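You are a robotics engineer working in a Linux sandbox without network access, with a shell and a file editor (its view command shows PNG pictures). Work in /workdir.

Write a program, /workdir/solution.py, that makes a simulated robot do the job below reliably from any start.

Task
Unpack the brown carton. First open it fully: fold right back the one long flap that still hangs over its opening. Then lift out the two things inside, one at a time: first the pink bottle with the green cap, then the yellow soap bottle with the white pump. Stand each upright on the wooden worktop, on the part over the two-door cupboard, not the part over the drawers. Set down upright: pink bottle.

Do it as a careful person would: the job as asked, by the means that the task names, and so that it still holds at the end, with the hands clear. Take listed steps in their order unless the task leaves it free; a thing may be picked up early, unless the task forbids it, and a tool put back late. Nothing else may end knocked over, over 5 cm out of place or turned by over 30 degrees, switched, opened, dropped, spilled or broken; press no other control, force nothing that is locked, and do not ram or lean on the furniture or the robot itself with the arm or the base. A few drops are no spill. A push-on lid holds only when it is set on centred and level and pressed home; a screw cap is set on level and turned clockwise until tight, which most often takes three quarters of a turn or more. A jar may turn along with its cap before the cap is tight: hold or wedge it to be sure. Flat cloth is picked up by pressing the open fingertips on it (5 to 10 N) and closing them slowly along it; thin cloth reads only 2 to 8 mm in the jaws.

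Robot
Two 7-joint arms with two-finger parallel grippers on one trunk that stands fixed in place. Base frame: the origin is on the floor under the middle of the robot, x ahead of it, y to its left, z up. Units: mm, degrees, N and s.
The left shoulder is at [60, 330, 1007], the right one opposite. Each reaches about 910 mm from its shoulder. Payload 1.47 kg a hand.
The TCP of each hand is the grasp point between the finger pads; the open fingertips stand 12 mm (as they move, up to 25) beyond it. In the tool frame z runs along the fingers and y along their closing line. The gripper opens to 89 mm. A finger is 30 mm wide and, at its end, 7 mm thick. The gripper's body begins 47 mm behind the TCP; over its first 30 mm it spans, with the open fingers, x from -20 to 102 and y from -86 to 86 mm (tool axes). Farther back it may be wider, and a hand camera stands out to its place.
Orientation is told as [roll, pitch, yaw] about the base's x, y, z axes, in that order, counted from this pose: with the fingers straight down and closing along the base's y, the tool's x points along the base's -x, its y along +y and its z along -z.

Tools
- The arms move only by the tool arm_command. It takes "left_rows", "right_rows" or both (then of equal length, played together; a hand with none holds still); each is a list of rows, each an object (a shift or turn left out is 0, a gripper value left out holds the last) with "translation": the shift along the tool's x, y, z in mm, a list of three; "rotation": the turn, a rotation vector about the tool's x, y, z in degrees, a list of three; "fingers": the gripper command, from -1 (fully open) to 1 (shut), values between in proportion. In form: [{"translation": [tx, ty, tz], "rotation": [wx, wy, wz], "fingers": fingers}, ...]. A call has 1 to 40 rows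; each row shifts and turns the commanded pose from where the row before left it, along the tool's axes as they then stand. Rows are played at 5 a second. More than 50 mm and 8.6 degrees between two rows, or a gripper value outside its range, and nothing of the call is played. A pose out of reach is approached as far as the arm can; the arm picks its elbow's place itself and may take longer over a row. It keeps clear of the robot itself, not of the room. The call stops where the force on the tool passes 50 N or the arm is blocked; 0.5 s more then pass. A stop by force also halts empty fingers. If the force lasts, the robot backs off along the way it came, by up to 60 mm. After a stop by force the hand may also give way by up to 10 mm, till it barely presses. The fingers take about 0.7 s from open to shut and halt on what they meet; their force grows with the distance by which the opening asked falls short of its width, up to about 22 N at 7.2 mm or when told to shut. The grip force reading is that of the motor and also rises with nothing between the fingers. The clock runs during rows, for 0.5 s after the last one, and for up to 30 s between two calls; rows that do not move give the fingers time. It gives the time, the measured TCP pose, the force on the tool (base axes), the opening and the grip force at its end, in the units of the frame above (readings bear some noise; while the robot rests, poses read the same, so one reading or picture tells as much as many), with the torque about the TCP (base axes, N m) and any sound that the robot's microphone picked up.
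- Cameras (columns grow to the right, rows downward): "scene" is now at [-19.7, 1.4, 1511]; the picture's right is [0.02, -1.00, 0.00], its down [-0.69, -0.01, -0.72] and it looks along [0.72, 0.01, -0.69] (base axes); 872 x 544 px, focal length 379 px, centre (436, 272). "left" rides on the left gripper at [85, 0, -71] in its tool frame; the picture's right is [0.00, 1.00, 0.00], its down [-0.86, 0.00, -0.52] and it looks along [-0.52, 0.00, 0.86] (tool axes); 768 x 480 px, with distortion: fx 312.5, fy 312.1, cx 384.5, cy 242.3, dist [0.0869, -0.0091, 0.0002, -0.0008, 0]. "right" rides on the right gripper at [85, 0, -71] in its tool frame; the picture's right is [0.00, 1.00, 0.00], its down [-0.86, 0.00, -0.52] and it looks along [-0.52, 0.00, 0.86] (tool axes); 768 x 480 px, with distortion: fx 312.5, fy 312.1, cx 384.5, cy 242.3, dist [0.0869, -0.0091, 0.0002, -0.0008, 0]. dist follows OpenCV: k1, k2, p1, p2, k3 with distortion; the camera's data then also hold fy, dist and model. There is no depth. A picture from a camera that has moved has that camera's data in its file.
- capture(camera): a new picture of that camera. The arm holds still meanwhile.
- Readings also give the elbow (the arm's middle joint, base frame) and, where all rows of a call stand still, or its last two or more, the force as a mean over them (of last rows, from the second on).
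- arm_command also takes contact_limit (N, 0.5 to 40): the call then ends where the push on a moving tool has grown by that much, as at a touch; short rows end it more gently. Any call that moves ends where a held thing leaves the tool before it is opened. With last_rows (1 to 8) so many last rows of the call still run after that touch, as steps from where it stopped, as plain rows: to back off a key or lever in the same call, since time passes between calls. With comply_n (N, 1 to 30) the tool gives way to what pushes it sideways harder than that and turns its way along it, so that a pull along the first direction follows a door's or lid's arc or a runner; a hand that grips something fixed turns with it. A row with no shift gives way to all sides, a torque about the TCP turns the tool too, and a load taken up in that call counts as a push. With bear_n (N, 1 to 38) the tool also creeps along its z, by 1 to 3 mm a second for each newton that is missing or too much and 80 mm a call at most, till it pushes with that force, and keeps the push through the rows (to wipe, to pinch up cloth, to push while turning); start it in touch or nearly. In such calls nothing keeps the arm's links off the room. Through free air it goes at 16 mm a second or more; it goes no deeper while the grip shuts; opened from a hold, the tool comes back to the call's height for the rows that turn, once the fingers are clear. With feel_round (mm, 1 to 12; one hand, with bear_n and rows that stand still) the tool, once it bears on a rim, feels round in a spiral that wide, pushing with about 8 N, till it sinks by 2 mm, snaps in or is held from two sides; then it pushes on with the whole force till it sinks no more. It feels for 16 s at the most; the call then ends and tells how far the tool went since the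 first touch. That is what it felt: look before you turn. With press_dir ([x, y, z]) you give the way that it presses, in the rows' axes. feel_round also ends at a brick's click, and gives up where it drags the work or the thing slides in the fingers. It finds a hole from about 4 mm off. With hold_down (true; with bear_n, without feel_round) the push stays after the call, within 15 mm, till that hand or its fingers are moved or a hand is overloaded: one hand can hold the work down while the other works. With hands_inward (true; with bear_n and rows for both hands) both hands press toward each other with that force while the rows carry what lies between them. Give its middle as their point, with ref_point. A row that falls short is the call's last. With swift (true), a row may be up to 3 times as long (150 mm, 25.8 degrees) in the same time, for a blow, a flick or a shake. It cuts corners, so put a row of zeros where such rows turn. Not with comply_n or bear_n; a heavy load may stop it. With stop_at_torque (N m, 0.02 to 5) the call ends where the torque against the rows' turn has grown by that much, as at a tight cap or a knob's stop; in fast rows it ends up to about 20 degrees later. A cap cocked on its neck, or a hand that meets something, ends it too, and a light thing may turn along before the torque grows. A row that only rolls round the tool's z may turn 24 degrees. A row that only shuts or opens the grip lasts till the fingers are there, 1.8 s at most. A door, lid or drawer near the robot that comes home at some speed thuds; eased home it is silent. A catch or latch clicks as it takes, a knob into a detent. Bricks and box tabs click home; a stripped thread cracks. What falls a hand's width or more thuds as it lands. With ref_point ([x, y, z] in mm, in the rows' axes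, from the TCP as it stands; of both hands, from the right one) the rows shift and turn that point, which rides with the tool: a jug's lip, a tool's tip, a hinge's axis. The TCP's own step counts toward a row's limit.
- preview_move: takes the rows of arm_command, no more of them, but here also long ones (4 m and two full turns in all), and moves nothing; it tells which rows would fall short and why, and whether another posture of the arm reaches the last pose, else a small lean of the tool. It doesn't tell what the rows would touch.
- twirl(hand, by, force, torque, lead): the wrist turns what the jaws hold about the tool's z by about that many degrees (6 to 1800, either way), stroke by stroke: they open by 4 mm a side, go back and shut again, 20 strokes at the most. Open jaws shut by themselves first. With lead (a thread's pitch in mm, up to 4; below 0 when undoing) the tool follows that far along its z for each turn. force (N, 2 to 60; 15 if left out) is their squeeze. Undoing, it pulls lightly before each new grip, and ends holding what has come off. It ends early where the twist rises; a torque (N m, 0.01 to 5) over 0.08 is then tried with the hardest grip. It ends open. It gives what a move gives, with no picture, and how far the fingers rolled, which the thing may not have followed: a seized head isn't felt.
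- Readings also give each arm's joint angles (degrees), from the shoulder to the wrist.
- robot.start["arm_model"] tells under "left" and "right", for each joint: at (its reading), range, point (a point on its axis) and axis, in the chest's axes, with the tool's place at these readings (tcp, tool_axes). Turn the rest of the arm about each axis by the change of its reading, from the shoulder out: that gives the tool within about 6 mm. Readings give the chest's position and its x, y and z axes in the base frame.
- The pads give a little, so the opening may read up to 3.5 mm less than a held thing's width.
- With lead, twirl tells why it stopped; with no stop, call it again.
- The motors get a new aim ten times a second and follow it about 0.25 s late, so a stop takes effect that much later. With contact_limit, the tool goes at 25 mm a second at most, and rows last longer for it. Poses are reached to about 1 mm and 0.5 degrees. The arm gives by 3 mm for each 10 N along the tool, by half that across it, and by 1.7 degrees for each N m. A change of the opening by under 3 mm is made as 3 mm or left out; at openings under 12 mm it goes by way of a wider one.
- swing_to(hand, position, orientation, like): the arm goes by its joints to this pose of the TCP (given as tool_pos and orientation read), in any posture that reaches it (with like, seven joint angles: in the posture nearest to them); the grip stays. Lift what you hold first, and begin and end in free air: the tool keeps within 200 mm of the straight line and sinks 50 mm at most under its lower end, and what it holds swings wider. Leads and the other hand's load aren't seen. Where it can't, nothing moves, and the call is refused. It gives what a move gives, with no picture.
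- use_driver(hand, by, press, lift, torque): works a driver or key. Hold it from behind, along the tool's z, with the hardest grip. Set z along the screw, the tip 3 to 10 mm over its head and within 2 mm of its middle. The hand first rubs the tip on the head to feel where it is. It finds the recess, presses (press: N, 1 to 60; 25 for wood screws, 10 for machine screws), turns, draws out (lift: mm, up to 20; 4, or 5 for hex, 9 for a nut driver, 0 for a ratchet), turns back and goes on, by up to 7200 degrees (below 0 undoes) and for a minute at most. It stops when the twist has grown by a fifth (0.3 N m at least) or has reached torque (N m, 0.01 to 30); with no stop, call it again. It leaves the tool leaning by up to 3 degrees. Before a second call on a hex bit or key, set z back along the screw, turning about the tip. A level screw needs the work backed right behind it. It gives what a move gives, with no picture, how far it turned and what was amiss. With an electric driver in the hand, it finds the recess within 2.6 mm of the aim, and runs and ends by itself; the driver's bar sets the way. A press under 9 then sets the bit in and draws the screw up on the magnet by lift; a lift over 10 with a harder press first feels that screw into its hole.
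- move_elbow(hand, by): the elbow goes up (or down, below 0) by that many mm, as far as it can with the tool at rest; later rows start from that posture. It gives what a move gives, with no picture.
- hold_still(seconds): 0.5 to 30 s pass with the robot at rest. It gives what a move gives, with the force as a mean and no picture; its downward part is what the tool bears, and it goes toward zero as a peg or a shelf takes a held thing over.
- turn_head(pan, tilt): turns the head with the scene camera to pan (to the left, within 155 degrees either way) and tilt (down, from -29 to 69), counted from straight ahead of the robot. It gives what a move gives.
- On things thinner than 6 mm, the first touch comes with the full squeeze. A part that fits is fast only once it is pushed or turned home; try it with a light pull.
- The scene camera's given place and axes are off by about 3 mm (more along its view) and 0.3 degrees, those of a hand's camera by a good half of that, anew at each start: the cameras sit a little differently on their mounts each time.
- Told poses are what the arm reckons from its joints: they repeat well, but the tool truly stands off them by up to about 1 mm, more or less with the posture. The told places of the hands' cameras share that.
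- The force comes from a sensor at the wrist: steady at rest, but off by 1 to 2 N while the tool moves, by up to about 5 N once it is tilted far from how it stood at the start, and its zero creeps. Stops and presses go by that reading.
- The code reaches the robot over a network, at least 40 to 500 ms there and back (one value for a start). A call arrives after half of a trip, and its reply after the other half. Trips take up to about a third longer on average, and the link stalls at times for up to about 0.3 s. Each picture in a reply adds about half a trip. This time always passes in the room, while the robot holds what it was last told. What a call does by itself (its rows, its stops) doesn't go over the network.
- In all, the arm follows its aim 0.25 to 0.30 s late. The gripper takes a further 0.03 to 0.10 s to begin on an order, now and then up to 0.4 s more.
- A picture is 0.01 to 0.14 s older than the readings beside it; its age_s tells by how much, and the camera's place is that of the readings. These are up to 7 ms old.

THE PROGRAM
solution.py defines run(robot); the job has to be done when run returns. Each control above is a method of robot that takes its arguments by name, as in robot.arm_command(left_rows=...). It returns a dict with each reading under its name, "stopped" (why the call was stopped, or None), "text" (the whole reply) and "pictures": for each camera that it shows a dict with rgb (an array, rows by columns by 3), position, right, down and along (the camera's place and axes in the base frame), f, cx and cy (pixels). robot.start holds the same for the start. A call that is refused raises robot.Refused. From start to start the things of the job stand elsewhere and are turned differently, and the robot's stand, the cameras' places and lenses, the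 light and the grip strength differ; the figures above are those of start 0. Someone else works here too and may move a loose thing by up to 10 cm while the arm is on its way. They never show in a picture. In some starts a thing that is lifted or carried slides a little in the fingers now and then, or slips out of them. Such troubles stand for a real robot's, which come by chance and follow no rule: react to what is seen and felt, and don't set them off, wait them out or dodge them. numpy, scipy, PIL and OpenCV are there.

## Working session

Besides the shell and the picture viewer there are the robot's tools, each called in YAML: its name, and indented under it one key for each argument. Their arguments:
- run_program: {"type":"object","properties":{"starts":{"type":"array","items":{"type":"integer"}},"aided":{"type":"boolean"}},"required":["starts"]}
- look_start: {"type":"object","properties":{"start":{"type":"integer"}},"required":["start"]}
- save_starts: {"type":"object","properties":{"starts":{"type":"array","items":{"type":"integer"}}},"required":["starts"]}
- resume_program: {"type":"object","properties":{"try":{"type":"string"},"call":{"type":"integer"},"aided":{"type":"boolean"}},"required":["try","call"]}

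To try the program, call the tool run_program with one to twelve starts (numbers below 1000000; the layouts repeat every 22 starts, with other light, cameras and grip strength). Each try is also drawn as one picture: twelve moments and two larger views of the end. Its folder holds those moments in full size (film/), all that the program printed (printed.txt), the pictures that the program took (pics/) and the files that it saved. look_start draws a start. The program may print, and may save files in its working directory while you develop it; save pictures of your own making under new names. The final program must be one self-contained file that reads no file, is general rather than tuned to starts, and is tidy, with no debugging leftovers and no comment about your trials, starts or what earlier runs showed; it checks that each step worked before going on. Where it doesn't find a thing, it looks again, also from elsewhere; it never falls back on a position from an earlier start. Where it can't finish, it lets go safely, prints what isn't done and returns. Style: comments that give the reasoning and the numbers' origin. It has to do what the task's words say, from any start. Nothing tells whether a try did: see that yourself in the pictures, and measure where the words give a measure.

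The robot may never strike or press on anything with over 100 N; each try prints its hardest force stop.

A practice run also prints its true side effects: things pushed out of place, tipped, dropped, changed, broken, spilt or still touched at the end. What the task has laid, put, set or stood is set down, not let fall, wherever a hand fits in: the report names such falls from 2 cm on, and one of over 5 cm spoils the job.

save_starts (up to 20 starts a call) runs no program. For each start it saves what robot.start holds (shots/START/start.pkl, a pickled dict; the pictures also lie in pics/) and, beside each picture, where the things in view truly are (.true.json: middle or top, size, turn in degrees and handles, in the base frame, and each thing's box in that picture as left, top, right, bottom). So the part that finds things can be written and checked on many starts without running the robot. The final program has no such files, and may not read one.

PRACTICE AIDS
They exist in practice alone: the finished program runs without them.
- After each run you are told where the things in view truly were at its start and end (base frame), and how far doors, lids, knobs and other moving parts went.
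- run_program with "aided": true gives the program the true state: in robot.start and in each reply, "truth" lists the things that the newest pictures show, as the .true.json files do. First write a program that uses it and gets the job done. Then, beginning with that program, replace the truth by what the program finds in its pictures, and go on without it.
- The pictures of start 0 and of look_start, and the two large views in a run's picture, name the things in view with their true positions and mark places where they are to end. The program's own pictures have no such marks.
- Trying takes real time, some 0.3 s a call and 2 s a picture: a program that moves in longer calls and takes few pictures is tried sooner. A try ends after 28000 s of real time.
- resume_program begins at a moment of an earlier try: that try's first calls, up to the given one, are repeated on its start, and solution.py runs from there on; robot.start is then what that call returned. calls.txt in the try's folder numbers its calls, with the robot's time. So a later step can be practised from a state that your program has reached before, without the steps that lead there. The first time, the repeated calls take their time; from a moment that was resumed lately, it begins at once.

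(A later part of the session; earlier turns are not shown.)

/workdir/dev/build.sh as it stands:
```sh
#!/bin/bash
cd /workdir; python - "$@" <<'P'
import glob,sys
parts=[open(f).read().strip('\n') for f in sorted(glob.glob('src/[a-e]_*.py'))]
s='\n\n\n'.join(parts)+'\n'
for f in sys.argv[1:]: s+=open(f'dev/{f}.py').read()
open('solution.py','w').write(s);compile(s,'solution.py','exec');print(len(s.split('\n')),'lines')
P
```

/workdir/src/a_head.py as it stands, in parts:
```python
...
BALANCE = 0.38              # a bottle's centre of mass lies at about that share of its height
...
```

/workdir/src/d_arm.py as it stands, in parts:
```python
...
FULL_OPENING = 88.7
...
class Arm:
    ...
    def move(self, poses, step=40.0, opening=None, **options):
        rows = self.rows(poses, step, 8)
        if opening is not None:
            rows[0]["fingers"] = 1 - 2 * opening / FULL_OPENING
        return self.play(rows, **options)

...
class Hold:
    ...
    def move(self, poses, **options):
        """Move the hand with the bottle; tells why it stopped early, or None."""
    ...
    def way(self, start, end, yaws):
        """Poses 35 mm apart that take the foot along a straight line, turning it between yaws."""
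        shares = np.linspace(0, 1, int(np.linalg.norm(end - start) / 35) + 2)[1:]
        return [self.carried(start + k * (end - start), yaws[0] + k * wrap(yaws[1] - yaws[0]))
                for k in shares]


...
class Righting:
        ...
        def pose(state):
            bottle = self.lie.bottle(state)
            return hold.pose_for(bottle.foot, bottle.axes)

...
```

```bash
cd /workdir; cat src/d_arm.py
```

```text
# ---------------------------------------------------------------------------------------------
# The arms
# ---------------------------------------------------------------------------------------------

FULL_OPENING = 88.7
# From the arm model: the wrist's middle lies 247 behind the TCP and 76 off the tool's axis, and
# the outstretched arm holds it 649 from the shoulder. 636 leaves the elbow a little bent.
WRIST_BACK, WRIST_ASIDE, STRETCH = 246.7, 76.0, 636.0


class Arm:
    """One arm. A pose is (position of the TCP, matrix with the tool's axes as columns)."""

    def __init__(self, robot, readings, name):
        self.robot, self.readings, self.name = robot, readings, name
        self.shoulder = np.array(readings["chest position"]) + (60, 330 * SIDE[name], 0)
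        self.resting_place = self.shoulder + (270, 70 * SIDE[name], 243)

    @property
    def position(self):
        return np.array(self.readings[self.name + "_tool_pos"], float)

    @property
    def axes(self):
        told = Rotation.from_euler("xyz", self.readings[self.name + "_orientation"], degrees=True)
        return told.as_matrix() @ np.diag([-1.0, 1.0, -1.0])

    @property
    def opening(self):
        return self.readings[self.name + "_opening"]

    def fingers(self):
        return [solid @ self.axes.T + self.position for solid in finger_solids(self.opening)]

    def solids(self):
        """The whole arm, generously, as it hides things from the head."""
        ball = drum((0.6, 0.6, -0.85), (1, 1, -0.3), (1, 1, 0.3), (0.6, 0.6, 0.85))
        joints = [self.shoulder + 90 * ball, self.readings[self.name + "_elbow"] + 90 * ball,
                  self.position - WRIST_BACK * self.axes[:, 2] + 115 * ball,
                  self.position + self.axes @ (20, 0, -90) + 95 * ball]
        return [np.vstack(link) for link in zip(joints, joints[1:])] + self.fingers()

    def reaches(self, position, axes):
        span = position - WRIST_BACK * axes[:, 2] - self.shoulder
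        along = span @ axes[:, 2]
        return np.hypot(along, np.linalg.norm(span - along * axes[:, 2]) - WRIST_ASIDE) < STRETCH

    def at_ease(self, point, heading):
        """The wrist has room as long as the fingers point roughly away from the shoulder."""
        return abs(wrap(heading - bearing(point - self.shoulder))) < 65

    def play(self, rows, **options):
        """Play any number of rows; tells why the arm stopped early, or None."""
        for first in range(0, len(rows), 40):
            self.readings.update(self.robot.arm_command(
                **{self.name + "_rows": rows[first:first + 40]}, **options))
            if self.readings["stopped"]:
                break
        return self.readings["stopped"]

    def rows(self, poses, step, turn_step):
        """Rows that lead straight from pose to pose, by up to so many mm and degrees each."""
        here, axes = self.position, self.axes
        rows = []
        for there, new_axes in poses:
            spin = Rotation.from_matrix(axes.T @ new_axes).as_rotvec(degrees=True)
            count = 1 + int(max(np.linalg.norm(there - here) / step,
                                np.linalg.norm(spin) / turn_step))
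            for _ in range(count):
                rows.append({"translation": ((there - here) @ axes / count).tolist(),
                             "rotation": (spin / count).tolist()})
                axes = axes @ turn(spin, 1 / count)
            here = there
        return rows

    def can_follow(self, poses):
        """Ask the robot whether its joints and its own body allow this way."""
        try:
            reply = self.robot.preview_move(**{self.name + "_rows": self.rows(poses, 1000, 180)})
        except self.robot.Refused:
            return False
        return "fall short" not in reply["text"]

    def move(self, poses, step=40.0, opening=None, **options):
        rows = self.rows(poses, step, 8)
        if opening is not None:
            rows[0]["fingers"] = 1 - 2 * opening / FULL_OPENING
        return self.play(rows, **options)

    def travel(self, poses, within=15, **options):
        """A move through free air, which has to arrive."""
        stopped = self.move(poses, **options)
        if stopped or np.linalg.norm(self.position - poses[-1][0]) > within:
            raise GiveUp(f"the {self.name} hand didn't get there: {stopped or 'out of reach'}")

    def set_opening(self, opening):
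        self.play([{"fingers": 1 - 2 * opening / FULL_OPENING}] * 2)

    def back_off(self, distance, **options):
        """Draw the fingers back the way they point."""
        return self.move([(self.position - distance * self.axes[:, 2], self.axes)], 20, **options)

    def unwind(self):
        """Roll the hand back toward the middle of the wrist's range, if it's far from there.

        The camera is then on the far side, where it stays on top as the fingers tilt forward.
        """
        joints = self.readings[self.name + "_joint angles"]
        roll = SIDE[self.name] * (joints[4] + joints[6])
        if abs(roll) > 100:
            self.play([{"rotation": [0, 0, roll / 16]}] * 16)

    def rest(self):
        """Go ahead of the shoulder, over everything on the worktop and out of the head's view."""
        risen = self.position + np.clip(self.resting_place[2] - 60 - self.position[2], 0, None) * UP
        if risen[2] > self.position[2] and self.reaches(risen, self.axes):
            self.move([(risen, self.axes)])
        self.unwind()
        # With its wrist bent the other way, the arm ends some 50 mm short, which is clear enough.
        self.travel([(self.resting_place, tool_axes(0, 30))], within=100)


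# ---------------------------------------------------------------------------------------------
# Planning: how to take hold of a bottle, how to carry it and where to stand it
# ---------------------------------------------------------------------------------------------

@dataclass
class Grip:
    """How a kind of bottle is taken. Only its top is in reach of the fingers in the carton."""
    kind: Kind
    hand: str               # the one on the bottle's side of the carton
    headings: tuple         # of the fingers, from the bottle's x axis, the best first
    tilts: range            # of the fingers, from straight down, the best first
    height: float           # of the pinched point over the bottle's foot
    pinch: tuple            # where that point lies in the tool frame
    width: float            # of the part that is pinched
    opening: float          # on the way in
    deeper: float = 0.0     # how far the pads then feel their way down to the bottle's shoulder


# The cap is pinched from the side, well away from the tab that flips its lid.
PINK_GRIP = Grip(PINK, "left", headings=(-52, -62, -75, 55, 70, 128, 118, 105, -125, -110),
                 tilts=range(35, 61, 3), height=187, pinch=(2, 0, 17), width=40, opening=70)
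# The collar is pinched, not the head, which is the pump; the spout lies between the fingers. They
# open only a little, as their knuckles come close to the carton's wall. The collar is just 17 mm
# high, so all of it has to lie between the pads in case the bottle slides.
SOAP_GRIP = Grip(SOAP, "right", headings=(50, 43, 35, 27, 20, 230, 215, 200),
                 tilts=range(12, 35, 2), height=129, pinch=(-6, 0, 18), width=30, opening=42,
                 deeper=12)

STAND_OFF = 60.0            # the last look is taken this far back along the fingers
CLEAR_OF = 70.0             # drawn back that far, the fingers have left the bottle
WIDER = 14.0                # outside the carton there's room to open that much more


def plan_grasp(arm, grip, bottle, carton):
    """The pose in which to shut the fingers: in reach, and with the hand clear of the board."""
    hand = hand_points(grip.opening)
    pinch = bottle.to_base(grip.height * UP)
    options = []
    for rank, offset in enumerate(grip.headings):
        if not arm.at_ease(pinch, bottle.yaw + offset):
            continue
        for tilt in grip.tilts:
            axes = tool_axes(bottle.yaw + offset, tilt)
            way = [pinch - axes @ grip.pinch - back * axes[:, 2] for back in (0, 30, STAND_OFF)]
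            if all(arm.reaches(position, axes) for position in way):
                gap = min(carton.distance(hand @ axes.T + position).min() for position in way)
                if gap > -2:        # the models are that much on the safe side
                    options.append((min(gap, 6) - 0.5 * rank - 0.1 * tilt, (way[0], axes)))
    if not options:
        raise GiveUp(f"there's no room for the fingers at the {grip.kind.name}")
    return max(options, key=lambda option: option[0])[1]


class Hold:
    """A bottle as it sits in a hand."""

    def __init__(self, arm, grip, bottle, pose):
        position, axes = pose
        self.arm, self.grip = arm, grip
        self.as_taken = Bottle(bottle.kind, (bottle.foot - position) @ axes, axes.T @ bottle.axes)
        self.slide = self.swing = 0.0
        self.sunk_at_first = 0.0        # the hand camera's error, as measured before the lift

    @property
    def firm(self):
        """Is anything between the fingers? The thinnest part that they can catch is 24 wide."""
        return 18 < self.arm.opening < self.grip.width + 6

    def move(self, poses, **options):
        """Move the hand with the bottle; tells why it stopped early, or None."""
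        stopped = self.arm.move(poses, **options)
        if stopped:
            # Losing the bottle can feel like a touch, and such a stop halts the empty fingers
            # half shut, where they would still seem to hold it.
            self.arm.set_opening(0)
        return stopped

    def in_tool(self):
        return slid(self.as_taken, self.slide, self.swing, self.grip.height, np.array([0, 1, 0]))

    def in_base(self, bottle):
        arm = self.arm
        return Bottle(bottle.kind, arm.position + arm.axes @ bottle.foot, arm.axes @ bottle.axes)

    @property
    def bottle(self):
        return self.in_base(self.in_tool())

    def pose_for(self, foot, axes):
        """The tool's pose that has the bottle's foot there and gives it those axes."""
        held = self.in_tool()
        axes = axes @ held.axes.T
        return foot - axes @ held.foot, axes

    def carried(self, foot, yaw):
        """The pose that has the foot there, the bottle leaning only as far as the reach needs."""
        away = foot - self.arm.shoulder
        pivot = unit(np.cross(away, UP))
        for angle in np.arange(0, 30, 0.5):
            # Leaning lowers the foot's edge, which is made up for.
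            raised = foot + self.grip.kind.half_length * np.sin(np.radians(angle)) * UP
            pose = self.pose_for(raised, turn(pivot, angle) @ turn(UP, yaw))
            if self.arm.reaches(*pose):
                break
        return pose

    def way(self, start, end, yaws):
        """Poses 35 mm apart that take the foot along a straight line, turning it between yaws."""
        shares = np.linspace(0, 1, int(np.linalg.norm(end - start) / 35) + 2)[1:]
        return [self.carried(start + k * (end - start), yaws[0] + k * wrap(yaws[1] - yaws[0]))
                for k in shares]


def plan_place(hold, start, worktop, carton):
    """Where to stand the bottle, as (foot, yaw): on bare wood, with room all round it."""
    arm, grip, kind = hold.arm, hold.grip, hold.grip.kind
    room = worktop.room(carton)
    outline = ring(kind.half_length, kind.half_width, 0)
    options = []
    for point in worktop.points[::2, ::2][room[::2, ::2] > 30]:
        for aside in (0, 15, -15, 40, -40, 70, -70):
            # Best is the narrow side to the head, which then sees how the bottle hangs.
            for yaw in bearing(point) + aside + np.array([0, 180]):
                position, axes = hold.pose_for(point + 50 * UP, turn(UP, yaw))
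                if not (arm.at_ease(point, bearing(axes[:, 0])) and arm.reaches(position, axes)):
                    continue
                margin = room[worktop.cells(point + outline @ turn(UP, yaw).T)].min()
                if margin >= 8:
                    # Room counts most, up to 30 mm. In case the bottle should fall, the way is
                    # best short and the place a bottle's length back from the edge.
                    merit = (min(margin, 30) - 0.4 * abs(aside)
                             - 0.08 * np.linalg.norm((point - start)[:2])
                             + 0.1 * min(worktop.setback[worktop.cells(point)], kind.height))
                    options.append((merit, point, yaw))
    hand = hand_points(grip.opening + WIDER)
    for _, foot, yaw in sorted(options, key=lambda option: -option[0]):
        position, axes = hold.pose_for(foot, turn(UP, yaw))
        shifts = [0 * UP, 40 * UP, 80 * UP, -STAND_OFF * axes[:, 2]]
        swept = np.vstack([hand @ axes.T + position + shift for shift in shifts])
        if worktop.headroom(swept) > 10 and carton.distance(swept).min() > 10:
            return foot, yaw
    raise GiveUp(f"there's no free place in reach for the {kind.name}")


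@dataclass
class Handling:
    """The tool's poses for one handling of a lying bottle, and the state that it's left in."""
    grip: Grip              # None if it's slid under the shut fingertips
    approach: tuple
    contact: tuple
    way: list
    retreat: list
    goal: np.ndarray


@lru_cache(maxsize=None)
def hand_and_wrist(opening):
    """Points for clearance checks. The wrist's middle may lie to any side of the tool's axis."""
    wrist = drum((60, 60, -200), (126, 126, -WRIST_BACK), (70, 70, -310))
    return np.vstack([hand_points(opening)[::3], wrist])


class Righting:
    """Plans how a lying bottle is stood up again.

    The pads give way to about 0.25 N m, and a level bottle hangs on its top with up to 0.3. So its
    foot stays on the worktop until it's steep, and the hand turns along with it. Where there's no
    room or reach for that, it's first laid elsewhere or, failing that too, slid aside.
    """

    HOVER = 20.0            # of the bottle over the worktop, before it's felt down
    RUN_UP = 120.0          # the hand comes in along the fingers from that far

    def __init__(self, arm, grip, lie, worktop, carton):
        self.arm, self.lie, self.worktop, self.carton = arm, lie, worktop, carton
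        kind = lie.kind
        # The fingertips reach 10 mm past the bottle's axis, which lies 22 over the worktop.
        self.by_top = replace(grip, height=lie.height, width=lie.width, opening=lie.width + 22,
                              pinch=(0, 0, 14), deeper=0)
        # Up to 40 mm off its centre of mass, its 3 N turn it with half of what the pads can hold.
        girth = 2 * (kind.half_length if lie.roll else kind.half_width)
        self.by_body = [replace(self.by_top, height=BALANCE * kind.height - off, width=girth,
                                opening=min(girth + 22, FULL_OPENING), pinch=(0, 0, 8))
                        for off in (0, 20, 40) if girth < FULL_OPENING - 10]
        self.skin = np.vstack(kind.top + [ring(kind.half_length - 6, kind.half_width - 6, height)
                                          for height in np.arange(8, 0.65 * kind.height, 15)])
        roomy = worktop.room(carton) > kind.half_length + 8
        self.places = worktop.points[::5, ::5][roomy[::5, ::5]]

    def plan(self, start):
        for options in (self.raisings(start), self.shifts(start), self.slides(start)):
            for option in islice(options, 15):
                poses = [option.approach, option.contact, *option.way, *option.retreat]
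                if self.arm.can_follow(poses):
                    return option
        raise GiveUp(f"the {self.lie.kind.name} lies where it can't be stood up")

    def clear(self, points, over, beside):
        return self.worktop.headroom(points) > over and self.carton.distance(points).min() > beside

    def hand_fits(self, poses, opening):
        hands = (hand_and_wrist(opening) @ axes.T + position for position, axes in poses)
        return (all(self.arm.reaches(*pose) for pose in poses)
                and all(self.clear(hand, 0, 6) for hand in hands))

    def bottle_fits(self, states):
        """It may brush the map's lowest levels, which a thing's blurred rim gives too."""
        bottles = map(self.lie.bottle, states)
        return all(self.clear(bottle.to_base(self.skin), -15, 0) for bottle in bottles)

    def run_up(self, position, axes):
        return [(position - back * axes[:, 2], axes) for back in np.linspace(self.RUN_UP, 0, 4)]

    def retreat(self, position, axes):
        """Back along the fingers, then up over the carton and a standing bottle."""
        back = position - CLEAR_OF * axes[:, 2]
        return [(back, axes), (np.append(back[:2], self.carton.z + 250), axes)]

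    def grasps(self, start, grip, leans, cants):
        """The ways in that the hand has room for, each as (lean, cant, poses)."""
        pinch, along = self.lie.bottle(start).to_base(grip.height * UP), turn(UP, start[3])[:, 0]
        for cant, lean in product(cants, leans):
            axes = turn(along, cant) @ tool_axes(start[3] + 180 * (lean < 0), abs(lean))
            way_in = self.run_up(pinch - axes @ grip.pinch, axes)
            if self.hand_fits(way_in, grip.opening):
                yield lean, cant, way_in

    def through(self, start, grip, way_in, states, goal):
        """The handling that takes the bottle through these states; None if there's no room."""
        hold = Hold(self.arm, grip, self.lie.bottle(start), way_in[-1])

        def pose(state):
            bottle = self.lie.bottle(state)
            return hold.pose_for(bottle.foot, bottle.axes)

        end = pose(goal)
        if not self.hand_fits([end] + self.retreat(*end), grip.opening):
            return None
        way = [pose(state) for state in states]
        if not (self.hand_fits(way, grip.opening) and self.bottle_fits(states[1:])):
            return None
        return Handling(grip, way_in[0], way_in[-1], way, self.retreat(*end), goal)

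    def raisings(self, start):
        """Ways to stand it on a free place, those that shift and turn it least first."""
        grasps = self.grasps(start, self.by_top, self.lie.leans, self.lie.cants)
        distances = np.linalg.norm(self.places[:, :2] - start[:2], axis=1)
        options = product(grasps, np.argsort(distances)[:60:4], range(-180, 181, 45))

        def cost(option):
            """A steep hand at the end keeps the wrist high and clear of things."""
            (lean, cant, _), place, spin = option
            return lean + 2 * abs(cant) + distances[place] + abs(spin) / 2

        shares = np.linspace(0, 1, 13)[1:]
        for (_, _, way_in), place, spin in sorted(options, key=cost):
            goal = np.array([*self.places[place], start[3] + spin, 90])
            # It rises evenly, but shifts and turns mostly once its foot is off the wood.
            states = start + np.outer(shares ** 2, goal - start)
            states[:, 4] = start[4] + shares * (90 - start[4])
            states[:, 2] += self.HOVER * ramp(states[:, 4], 50, 75)
            if handling := self.through(start, self.by_top, way_in, states, goal):
                yield handling

    def shifts(self, start):
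        """Ways to lay it where it can be raised, near the shoulder and turned little first."""
        def state(middle, heading, lifted=0):
            foot = middle - BALANCE * self.lie.kind.height * turn(UP, heading)[:, 0]
            return np.array([*foot[:2], start[2] + lifted, heading, start[4]])

        def cost(option):
            place, spin = option
            return np.linalg.norm(place - self.arm.shoulder) + abs(spin)

        leans = (1, -1, 20, -20, 35, -35, 50, -50, 60, -60)
        grasps = [(grip, way_in) for grip in self.by_body
                  for _, _, way_in in self.grasps(start, grip, leans, (0,))]
        if not grasps:
            return
        middle = self.lie.bottle(start).to_base(BALANCE * self.lie.kind.height * UP)
        for place, spin in sorted(product(self.places[::2], range(-150, 151, 30)), key=cost):
            goal = state(place, start[3] + spin)
            # Its foot has to lie on the wood, which is to bear it as it's raised.
            if self.worktop.depth[self.worktop.cells(goal)] < 25 or not self.bottle_fits([goal]):
                continue
            for lifted, (grip, way_in) in product((40, 100), grasps):
                states = [state(middle + share * (place - middle), start[3] + share * spin, lifted)
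                          for share in np.linspace(0, 1, 11)] + [goal + (0, 0, self.HOVER, 0, 0)]
                if handling := self.through(start, grip, way_in, states, goal):
                    if any(self.raisings(goal)):
                        yield handling
                    break

    def slides(self, start):
        """Ways to slide it to where it can be taken, short ones toward the shoulder first."""
        spot = self.lie.bottle(start).to_base(BALANCE * self.lie.kind.height * UP)
        spot[2] += spot[2] - start[2]       # on top of the body, over its centre of mass
        outward = bearing(spot - self.arm.shoulder)
        for far, direction in product(range(30, 220, 30), (180, 150, 210, 120, 240, 90, 270)):
            shift = far * turn(UP, outward + direction)[:, 0]
            states = [start + (*(share * shift), 0, 0) for share in (0.25, 0.5, 0.75, 1)]
            if (self.worktop.setback[self.worktop.cells(spot + shift)] < 45
                    or not self.bottle_fits(states)
                    or not (any(self.raisings(states[-1])) or any(self.shifts(states[-1])))):
                continue
            for aside, tilt in product((0, 30, -30), (30, 45, 60)):
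                axes = tool_axes(outward + aside, tilt)
                position = spot - axes @ (-15, 0, 24)       # the shut fingertips' lower edge
                way_in = self.run_up(position, axes)
                way = [(position + share * shift, axes) for share in (0.5, 1)]
                retreat = self.retreat(*way[-1])
                if self.hand_fits(way_in + way + retreat, 0):
                    yield Handling(None, way_in[0], way_in[-1], way, retreat, states[-1])
                    break
```

```bash
cd /workdir; cat src/e_job.py
```

```text
# ---------------------------------------------------------------------------------------------
# The job
# ---------------------------------------------------------------------------------------------

HEAD_TILT = 42.0            # shows the worktop, the fronts under it and a lifted bottle
FOLDED_BACK = 155.0         # the flap's stop is at 170, and its angle is measured to about 8
SAFE_SLIDE = 10.0           # a third of the cap's length, and thrice the error of its measure
# A held bottle can slide by 51 mm at the most. From this height it's felt down, and if it falls
# from there, its top lands well under the closing fingertips.
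LOW = 65.0
ATTEMPTS = 5


class Job:
    def __init__(self, robot):
        self.robot, self.readings = robot, dict(robot.start)
        self.arms = {name: Arm(robot, self.readings, name) for name in SIDE}
        # At the start the hand cameras see much of the worktop, which gives their colour casts.
        self.casts = {name: View(robot.start["pictures"][name]).cast for name in SIDE}
        self.head_error = np.zeros(3)
        self.carton = Carton(0, 0, USUAL_WORKTOP, 0, 35)
        self.worktop = None
        self.hold = None            # while the fingers are shut on a bottle
        self.taken_from = None      # that bottle as it stood in the carton
        self.placed = {}            # by name, the bottles that stand on the worktop
        self.to_do = ["open the carton"]
        self.to_do += [f"stand the {kind.name} on the worktop" for kind in (PINK, SOAP)]

    def do(self):
        for arm in self.arms.values():
            arm.travel([(arm.resting_place, arm.axes)])
            arm.rest()
        self.search_carton()
        self.open_carton()
        self.to_do.pop(0)
        for grip in (PINK_GRIP, SOAP_GRIP):
            self.unpack(grip)
            self.to_do.pop(0)
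            self.check_placed()

    # ----- Looking -----

    def look(self, camera):
        view = View(self.robot.capture(camera=camera)["pictures"][camera], self.casts.get(camera))
        self.casts[camera] = view.cast
        if camera == "scene":
            view.origin -= self.head_error
        else:
            view.hide(self.arms[camera].fingers())
        return view

    def head_views(self):
        """A picture straight ahead and, as long as more are asked for, from other directions."""
        for pan, tilt in ((0, HEAD_TILT), (20, HEAD_TILT + 8), (-20, HEAD_TILT - 8)):
            if np.abs(np.array(self.readings["head pan, tilt"]) - (pan, tilt)).max() > 1:
                self.readings.update(self.robot.turn_head(pan=pan, tilt=tilt))
            yield self.look("scene")

    def search_carton(self):
        """Find the carton roughly: with the head, or failing that with a hand from above."""
        for view in self.head_views():
            if self.see_carton(view):
                return
        for arm in self.arms.values():
            arm.travel([(arm.shoulder + (420, -200 * SIDE[arm.name], 300), tool_axes(0, 60))])
            view = self.look(arm.name)
            arm.rest()
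            if self.see_carton(view):
                return
        raise GiveUp("the carton can't be found")

    def see_carton(self, view, free_height=False):
        """Bring the carton's place up to date from this picture; tells whether it shows in it."""
        steps = dict(x=6, y=6, yaw=2, **(dict(z=5) if free_height else {}))
        carton = fit_carton([view], self.carton, steps)
        if carton_quality(view, carton) < GOOD_CARTON:
            carton = find_carton(view, self.carton)
            if carton is None:
                return False
        self.carton = carton
        return True

    def measure_carton(self, arm):
        """Look down on the carton until it is seen where it was expected; gives the picture."""
        for _ in range(ATTEMPTS):
            expected = self.carton
            arm.travel([(expected.to_base([-50, -10, 360]), tool_axes(expected.yaw + 20, 55))],
                       opening=FULL_OPENING)
            view = self.look(arm.name)
            if not self.see_carton(view, free_height=True):
                arm.rest()
                self.search_carton()
            elif np.linalg.norm(self.carton.foot - expected.foot) < 30:
                return view
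        raise GiveUp("the carton can't be measured")

    def align_head(self, view):
        """The hand camera is near and the head far, so what they differ by is the head's error."""
        error = fit_carton([view], self.carton, dict(x=5, y=5)).foot - self.carton.foot
        if np.linalg.norm(error) < 20:
            self.head_error += error
            view.origin -= error

    def survey(self):
        """Map the worktop and check on the carton, with both arms at rest."""
        for view in self.head_views():
            if not self.see_carton(view):
                continue
            edge = front_edge(view, self.carton.z)
            span = edge and cupboard_span(view, self.carton.z, edge)
            if span:
                self.worktop = Worktop(self.carton.z, edge, span)
            if self.worktop:
                self.worktop.update(view, self.carton.solids())
                return view
        raise GiveUp("the carton or the cupboard can't be made out")

    # ----- The flap -----

    def open_carton(self):
        arm = self.arms["right"]
        for _ in range(ATTEMPTS):
            self.measure_carton(arm)
            if not self.push_flap(arm):
                continue
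            self.carton = replace(self.carton, flap=Carton.OPEN)
            from_above = self.measure_carton(arm)
            arm.rest()
            from_head = next(self.head_views())
            self.align_head(from_head)
            self.carton = fit_flap([from_above, from_head], self.carton)
            if self.carton.flap > FOLDED_BACK:
                self.carton = replace(self.carton, flap=Carton.OPEN)
                return
        raise GiveUp("the flap won't fold back")

    def push_flap(self, arm):
        """Sweep the flap over with the shut fingertips; False if the carton has moved meanwhile.

        The fingers come from behind it, between the two bottles, and follow its arc, so that they
        don't rub on it and drag the light carton along.
        """
        carton = self.carton
        axes = tool_axes(carton.yaw + 20, 55)
        corners = box((-15, 15), (-7, 7), [24]) @ axes.T
        hinge, out = carton.to_base([carton.HALF_X, -8, carton.RIM + 2]), carton.axes[:, 0]

        def against(angle, radius=52):
            """The pose with a fingertip's corner on the inner face, two thirds of the way up."""
            a = np.radians(angle)
            along, normal = np.sin(a) * UP - np.cos(a) * out, np.cos(a) * UP + np.sin(a) * out
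            corner = corners[np.argmax(corners @ normal)]
            return hinge + radius * along - 1.5 * normal - corner, axes

        first = max(carton.flap - 15, 20)
        start = against(first, 60)[0]
        arm.travel([(start - 30 * out - 70 * axes[:, 2], axes)], opening=0)
        if (not self.see_carton(self.look(arm.name))
                or np.linalg.norm(self.carton.foot - carton.foot) > 8):
            return False
        sweep = [against(angle) for angle in np.arange(first + 10, 161, 10)]
        if not (arm.move([(start - 20 * out + 10 * UP, axes), (start, axes)], step=15)
                or sweep and arm.move(sweep, step=12)):
            # The carton slides at 3 N, so the flap's stop is felt for with less.
            arm.move([against(carton.OPEN + 6)], step=1.5, contact_limit=2)
        arm.travel([(arm.position + 40 * UP - 10 * out, axes)])
        return True

    # ----- The bottles -----

    def unpack(self, grip):
        arm = self.arms[grip.hand]
        self.survey()
        for attempt in range(ATTEMPTS):
            found = self.reach_for(arm, grip)
            if found is None:
                continue
            bottle, pose = found
            planned = Hold(arm, grip, bottle, pose)
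            foot, yaw = plan_place(planned, bottle.foot, self.worktop, self.carton)
            if not (self.take(arm, grip, bottle, pose) and self.lift(attempt == ATTEMPTS - 1)):
                self.release()
                continue
            try:
                return self.deliver(foot, yaw)
            except Fell as trouble:
                print(f"Looking for it, as {trouble}.")
                self.release(WIDER)
                # If it isn't on the worktop, it may have dropped back into the carton.
                if self.stand_up(grip, foot):
                    return
        raise GiveUp(f"the {grip.kind.name} can't be got out of the carton")

    def look_inside(self, arm, grip):
        """Find a bottle in the carton from above, trying several sides; gives (bottle, picture)."""
        for aside, back in ((0, 50), (-25, 90), (25, 20)):
            carton = self.carton
            axes = tool_axes(carton.yaw + grip.headings[0] + aside, 50)
            position = carton.to_base([0, 50 * SIDE[arm.name], 0]) - back * axes[:, 2]
            position[2] = carton.z + 330
            arm.travel([(position, axes)], opening=grip.opening)
            view = self.look(arm.name)
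            if not self.see_carton(view):
                arm.rest()
                self.survey()
                continue
            bottle = find_bottle(view, grip.kind, self.carton)
            if bottle is not None:
                return bottle, view
        raise GiveUp(f"the {grip.kind.name} isn't seen standing in the carton")

    def reach_for(self, arm, grip):
        """Bring the hand up to the bottle; gives (bottle, grasp), or None if it has moved."""
        bottle, from_above = self.look_inside(arm, grip)
        position, axes = plan_grasp(arm, grip, bottle, self.carton)
        arm.travel([(position - STAND_OFF * axes[:, 2], axes)])
        close_up = self.look(arm.name)
        seen, quality = fit_top([close_up], bottle)
        if quality < GOOD_TOP or np.linalg.norm(seen.foot - bottle.foot) > 7:
            arm.back_off(40)
            return None
        bottle, _ = fit_top([from_above, close_up], seen)
        return bottle, (bottle.to_base(grip.height * UP) - axes @ grip.pinch, axes)

    def take(self, arm, grip, bottle, pose):
        """Go in by feel and shut the fingers; tells whether they hold the part that was meant."""
        self.hold, self.taken_from = Hold(arm, grip, bottle, pose), bottle
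        arm.move([pose], step=10, contact_limit=3)
        if np.linalg.norm(arm.position - pose[0]) > 6 or not self.shut():
            return False
        if not grip.deeper:
            return True
        # That has centred the bottle, so the pads can go on with 2 mm to spare on each side. They
        # end just over the shoulder, whose taper would squeeze the bottle out.
        arm.set_opening(grip.width + 4)
        arm.move([(arm.position - grip.deeper * UP, arm.axes)], step=1.2, contact_limit=2)
        arm.move([(arm.position + 2 * UP, arm.axes)])
        return self.shut()

    def shut(self):
        """Shut the fingers where they are; tells whether the opening is the right one."""
        arm, grip = self.hold.arm, self.hold.grip
        self.hold = Hold(arm, grip, self.taken_from, (arm.position, arm.axes))
        arm.set_opening(0)
        return abs(arm.opening - grip.width) <= 3

    def sunk(self):
        """How far the held bottle has slid down, as the hand itself can tell."""
        hold = self.hold
        if hold.grip.kind is PINK:
            view = self.look(hold.arm.name)
            return fit_sunk(view, hold.in_base(hold.as_taken)) - hold.sunk_at_first
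        # The white pump doesn't stand out from the room, but its head is 6 mm thinner than the
        # collar: the jaws close by that much once the collar has left them, 20 mm down or more.
        return 27.0 if hold.arm.opening < hold.grip.width - 3 else 0.0

    @property
    def carrying_height(self):
        """Of the foot: over the flaps' tips by more than one slide."""
        return self.carton.z + Carton.TOP + 25

    def lift(self, last_try):
        """Raise the bottle straight out of the carton; tells whether it's out and still held.

        The hold is checked once it bears the weight. A bottle that has slid hangs from the pads'
        ends, so it's stood back for a new hold, unless it's by then as near to the worktop.
        """
        hold, stood = self.hold, self.taken_from
        hold.sunk_at_first = self.sunk()
        first = [hold.carried(stood.foot + h * UP, stood.yaw) for h in (7, 15, 35, LOW)]
        second = hold.way(stood.foot + LOW * UP, np.append(stood.foot[:2], self.carrying_height),
                          (stood.yaw, stood.yaw))
        for leg in (first, second):
            stopped = hold.move(leg, step=50)
            if not hold.firm:
                print(f"The {stood.kind.name} slipped out of the fingers; taking it again.")
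                return False
            hold.slide = self.sunk()
            if stopped or leg is first and hold.slide > SAFE_SLIDE and not last_try:
                print(f"The {stood.kind.name} isn't held well; standing it back for a new hold.")
                self.put_back()
                return False
        return True

    def see_hold(self):
        """Measure how the bottle hangs in the fingers."""
        hold, view = self.hold, self.look("scene")
        view.hide(hold.arm.fingers(), margin=1)
        as_taken = hold.in_base(hold.as_taken)
        slide, swing, quality = fit_held(view, as_taken, hold.grip.height, hold.arm.axes[:, 1])
        # From its wide side the label breaks up the outline, and a swing looks like a slide.
        edge_on = abs(wrap(2 * (as_taken.yaw - bearing(as_taken.foot - view.origin)))) < 2 * 25
        if not edge_on or quality < GOOD_BODY:
            slide, swing = self.sunk(), hold.swing
        # Less than 7 mm and 4.5 degrees is within the error of these measures.
        hold.slide = slide if slide > 7 else 0.0
        hold.swing = swing if abs(swing) > 4.5 else 0.0

    def check_hold(self):
        if not self.hold.firm:
            raise Fell(f"the {self.hold.grip.kind.name} slipped out of the fingers")

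    def carry(self, poses):
        stopped = self.hold.move(poses, step=50)
        self.check_hold()
        if stopped:
            raise GiveUp(f"the {self.hold.grip.kind.name} met something on its way: {stopped}")

    def carry_to(self, foot, yaw):
        """Take the bottle across at carrying height and down till it's low over that place."""
        hold, now = self.hold, self.hold.bottle
        low = foot + LOW * UP
        if np.linalg.norm((now.foot - foot)[:2]) > 25:
            start, end = (np.append(p[:2], self.carrying_height) for p in (now.foot, foot))
            # Each corner is given twice, so that the arm doesn't cut it.
            self.carry(hold.way(now.foot, start, (now.yaw, now.yaw))
                       + hold.way(start, end, (now.yaw, yaw)) + [hold.carried(end, yaw)]
                       + hold.way(end, low, (yaw, yaw)))
        elif now.foot[2] > low[2]:
            self.carry(hold.way(np.append(foot[:2], now.foot[2]), low, (yaw, yaw)))

    def deliver(self, foot, yaw):
        hold, arm = self.hold, self.hold.arm
        # Someone may have put a thing on the place since it was chosen.
        view = self.look("scene")
        view.hide(arm.solids() + hold.bottle.body + self.carton.solids(), margin=6)
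        self.worktop.update(view, self.carton.solids())
        for _ in range(ATTEMPTS):
            if self.worktop.room(self.carton)[self.worktop.cells(foot)] > hold.grip.kind.half_width:
                if self.set_down(foot, yaw):
                    break
                self.worktop.block(foot)
            foot, yaw = plan_place(hold, hold.bottle.foot, self.worktop, self.carton)
        else:
            raise GiveUp(f"no place on the worktop takes the {hold.grip.kind.name}")
        self.release(WIDER)
        arm.rest()
        self.placed[hold.grip.kind.name] = Bottle(hold.grip.kind, foot, turn(UP, yaw))

    def set_down(self, foot, yaw):
        """Stand the bottle there by feel; False if it comes down on something in the way."""
        hold = self.hold
        self.carry_to(foot, yaw)
        for _ in range(4):
            self.see_hold()
            gap = hold.bottle.foot[2] - foot[2]
            if hold.bottle.tilt > 3 and gap > 15:
                self.carry([hold.carried(foot + gap * UP, yaw)])
            if self.feel_down(lambda height: hold.carried(foot + height * UP, yaw), gap):
                if hold.bottle.foot[2] - foot[2] < 10:
                    return True
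        return False

    def feel_down(self, pose_at, gap, force=2.5):
        """Lower the held bottle through a gap and up to 12 mm more; tells whether it touched."""
        # The arm stops 0.25 s late, so the last millimetres go at 6 mm a second.
        heights = [*np.arange(gap - 3, 10, -3.0), *np.arange(min(gap, 10), min(gap, 0) - 12, -1.2)]
        touched = self.hold.move([pose_at(height) for height in heights], contact_limit=force)
        self.check_hold()
        return bool(touched)

    def put_back(self):
        """Stand the bottle where it was taken from, and let go."""
        with suppress(Fell):        # it's then looked for like any other time
            self.set_down(self.taken_from.foot, self.taken_from.yaw)
        self.release()

    def release(self, wider=0):
        if self.hold is not None:
            hold, self.hold = self.hold, None
            hold.arm.set_opening(hold.grip.opening + wider)
            hold.arm.back_off(CLEAR_OF)

    # ----- A fallen bottle -----

    def stand_up(self, grip, near):
        """Get a bottle that fell near there to stand; False if it isn't on the worktop."""
        arm, kind = self.arms[grip.hand], grip.kind
        arm.rest()
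        from_head = next(self.head_views())
        for _ in range(2 * ATTEMPTS):       # it may take a slide, a shift and a raising
            self.see_carton(from_head)
            found = self.search_worktop(arm, kind, near)
            if found is None:
                return False
            lie, state, from_above = found
            if lie.slope < 90:
                self.worktop.update_about(lie.bottle(state), from_head, from_above, self.carton)
                state = self.handle(arm, grip, lie, state)
            arm.rest()
            bottle, from_head = lie.bottle(state), next(self.head_views())
            if lie.slope == 90 or state[4] == 90 and stands(from_head, bottle):
                if self.worktop.setback[self.worktop.cells(bottle.foot)] < kind.half_width:
                    raise GiveUp(f"the {kind.name} has landed beside the cupboard's worktop")
                self.placed[kind.name] = bottle
                return True
            near = bottle.to_base(kind.height / 2 * UP)
        raise GiveUp(f"the {kind.name} won't be stood up")

    def handle(self, arm, grip, lie, state):
        """Raise a lying bottle, or get it to where that can be done; gives the state aimed at."""
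        handling = Righting(arm, grip, lie, self.worktop, self.carton).plan(state)
        if handling.grip:
            self.move_bottle(arm, lie.bottle(state), handling)
        else:
            self.slide_bottle(arm, handling)
        return handling.goal

    def search_worktop(self, arm, kind, near):
        """Look down there, then on all sides of it; gives (lie, state, picture) or None."""
        for shift in ((0, 0), (0, 130), (-130, 0), (0, -130), (130, 60)):
            target = near[:2] + shift * np.array([1, SIDE[arm.name]])
            # Only a bottle near the picture's middle is measured well enough to be taken.
            for _ in range(2):
                axes = tool_axes(bearing(target - arm.shoulder[:2]), 45)
                arm.move([(np.append(target - 70 * axes[:2, 2], self.carton.z + 310), axes)],
                         opening=FULL_OPENING)
                view = self.look(arm.name)
                view.hide(self.carton.solids())
                found = find_fallen(view, kind, self.carton.z)
                if found is None:
                    break
                middle = found[0].bottle(found[1]).to_base(0.4 * kind.height * UP)
                if not self.worktop.bears(middle):
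                    break
                if np.linalg.norm(middle[:2] - target) < 140:
                    return (*found, view)
                target = middle[:2]
        return None

    def slide_bottle(self, arm, handling):
        """Press the shut fingertips on the lying bottle and draw it along the worktop."""
        position, axes = handling.contact
        arm.travel([handling.approach, (position - 20 * axes[:, 2] + 8 * UP, axes)], opening=0)
        down = [(position + height * UP, axes) for height in (8, -12)]
        if arm.move(down, step=3, contact_limit=3):
            # With 8 N the pads hold on the bottle better than the bottle does on the wood.
            shift = handling.way[-1][0] - position
            arm.move([(arm.position + shift, axes)], step=8,
                     bear_n=8, press_dir=(-UP @ axes).tolist())
        arm.move([(arm.position + 20 * UP, axes)] + handling.retreat[1:])

    def move_bottle(self, arm, bottle, handling):
        """Pinch the lying bottle, take it along the planned way and set it down by feel."""
        way, (position, axes) = handling.way, handling.contact
        arm.travel([handling.approach, (position - 40 * axes[:, 2], axes)],
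                   opening=handling.grip.opening)
        if self.take(arm, handling.grip, bottle, handling.contact):
            # The bottle's weight and its rubbing on the wood come to less than 6 N.
            stopped = self.hold.move(way, step=20, contact_limit=10)
            if stopped and self.hold.firm:
                reached = np.argmin([np.linalg.norm(pose[0] - arm.position) for pose in way])
                arm.move(way[:reached][::-1] + [handling.contact], step=20, contact_limit=10)
            elif not stopped:
                position, axes = way[-1]
                # Laid down, one end touches first. 8 N turn it in the pads till it lies all along,
                # so that it doesn't drop and roll when they open.
                with suppress(Fell):
                    self.feel_down(lambda height: (position + (height - Righting.HOVER) * UP, axes),
                                   Righting.HOVER, force=2.5 if handling.goal[4] == 90 else 8)
        self.release()
        arm.move([(np.append(arm.position[:2], handling.retreat[-1][0][2]), arm.axes)])

    # ----- The end -----

    def check_placed(self):
        """With the hands clear, see that what has been put down so far still stands."""
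        for grip in (PINK_GRIP, SOAP_GRIP):
            bottle = self.placed.get(grip.kind.name)
            if bottle and not stands(next(self.head_views()), bottle):
                self.to_do.insert(0, f"stand the {grip.kind.name} on the worktop")
                if not self.stand_up(grip, bottle.foot):
                    raise GiveUp(f"the {grip.kind.name} isn't seen where it was put")
                self.to_do.pop(0)

    def let_go(self):
        """After a failure: stand what is held back in the carton and take the hands away."""
        steps = [self.release] + [arm.rest for arm in self.arms.values()]
        if self.hold is not None and self.hold.firm:
            steps.insert(0, self.put_back)
        for step in steps:
            try:
                step()
            except (GiveUp, self.robot.Refused) as trouble:
                print(f"While letting go: {trouble}.")


def run(robot):
    job = Job(robot)
    try:
        job.do()
        print("Done: the carton is open and both bottles stand on the worktop over the cupboard.")
    except (GiveUp, robot.Refused) as trouble:
        job.let_go()
        print(f"Stopped, as {trouble}. Not done: {'; '.join(job.to_do)}.")
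```

```bash
cd /workdir; python - <<'P'
import re
p='src/d_arm.py'; s=open(p).read()
old='''        # Up to 40 mm off its centre of mass, its 3 N turn it with half of what the pads can hold.
        girth = 2 * (kind.half_length if lie.roll else kind.half_width)
        self.by_body = [replace(self.by_top, height=BALANCE * kind.height - off, width=girth,
                                opening=min(girth + 22, FULL_OPENING), pinch=(0, 0, 8))
                        for off in (0, 20, 40) if girth < FULL_OPENING - 10]
'''
new='''        # Up to 40 mm off its centre of mass, its 3 N turn it with half of what the pads can hold.
        # One on its narrow edge isn't laid elsewhere: it would roll away once it's let go.
        girth = 2 * kind.half_length
        self.by_body = [replace(self.by_top, height=BALANCE * kind.height - off, width=girth,
                                opening=FULL_OPENING, pinch=(0, 0, 8))
                        for off in (0, 20, 40) if lie.roll and girth < FULL_OPENING - 10]
'''
assert old in s; open(p,'w').write(s.replace(old,new))
p='src/e_job.py'; s=open(p).read()
old='''            # The bottle's weight and its rubbing on the wood come to less than 6 N.
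            stopped = self.hold.move(way, step=20, contact_limit=10)
            if stopped and self.hold.firm:
                reached = np.argmin([np.linalg.norm(pose[0] - arm.position) for pose in way])
                arm.move(way[:reached][::-1] + [handling.contact], step=20, contact_limit=10)
'''
new='''            # The bottle's weight and its rubbing on the wood come to 6 N, and the sensor errs by
            # up to 7 N in a hand that moves and tilts this far.
            gently = dict(step=20, contact_limit=16)
            stopped = self.hold.move(way, **gently)
            if stopped and self.hold.firm:
                reached = np.argmin([np.linalg.norm(pose[0] - arm.position) for pose in way])
                arm.move(way[:reached][::-1] + [handling.contact], **gently)
'''
assert old in s; open(p,'w').write(s.replace(old,new))
P
cat dev/awaytest.py; cat dev/brief.sh; ls runs | tail -20
```

```text
# ---- dev: topple the pink bottle gently away from the robot once, to exercise the recovery ----
import os
_rng = np.random.default_rng(int.from_bytes(os.urandom(4), 'little'))
_set_down, _dropped = Job.set_down, set()
def _topple(self, foot, yaw):
    hold = self.hold; kind = hold.grip.kind; arm = hold.arm
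    if kind is SOAP or kind.name in _dropped or self.carton.contains(foot):
        return _set_down(self, foot, yaw)
    _dropped.add(kind.name)
    if _rng.random() < 0.3:
        yaw = _rng.uniform(45, 95); heading = yaw - 90; tilt = 22; half = kind.half_width
    else:
        yaw = _rng.uniform(5, 35); heading = yaw; tilt = 33; half = kind.half_length
    foot = foot + (-35, 30, 0)
    _set_down(self, foot, yaw)
    pivot = foot + (half - 3) * turn(UP, heading)[:, 0]; ax = turn(UP, heading)[:, 1]
    p, a = arm.position, arm.axes
    arm.move([(pivot + turn(ax, t) @ (p - pivot) + 2 * UP, turn(ax, t) @ a) for t in np.linspace(0, tilt, 6)[1:]])
    arm.set_opening(88)
    print('TESTDROP', kind.name, np.round(foot), round(heading))
    self.readings[arm.name + '_opening'] = 0.0
    self.check_hold()
Job.set_down = _topple
_unpack = Job.unpack
def _only_pink(self, grip):
    if grip is PINK_GRIP: _unpack(self, grip)
Job.unpack = _only_pink
#!/bin/bash
# brief.sh RUNPREFIX : one compact line per try
for d in /workdir/runs/$1_*; do echo "== $(basename $d) $(grep -v '^$' $d/printed.txt | grep -v '^Done' | cut -c1-60 | tr '\n' '|')"; grep -E 'fit_held|fit_sunk|stands False|set_down<.* t |left the tool|^lift<.* r ' $d/log.txt | sed -E 's/ +fit_held / H/; s/ +fit_sunk /s/; s/ [0-9.]+s$//; s/^([a-z_]+)<[a-z_]+ . [0-9]+ t [0-9.]+ \[[^,]*,[^,]*, ([0-9]+)[.0-9]*\].*op ([0-9.]+) .*left the tool.*/LOST:\1 z\2/; s/^set_down<[a-z_]+ . [0-9]+ t [0-9.]+ \[[^,]*,[^,]*, ([0-9.]+)\].*op ([0-9.]+) q [^]]*\] *(stopped)?.*/DOWN z\1 op\2 \3/; s/^lift<.* op ([0-9]+).*/o\1/; /^carry/d' | tr '\n' ' '; echo; done
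029_start173
030_start170
031_start171
032_start171
033_start149
033_start150
033_start152
033_start154
033_start160
033_start162
034_start156
034_start158
034_start160
034_start164
034_start168
034_start170
035_start152
035_start158
035_start164
035_start170
```

```bash
cd /workdir; dev/build.sh awaytest logwrap
```

```text
1778 lines
```

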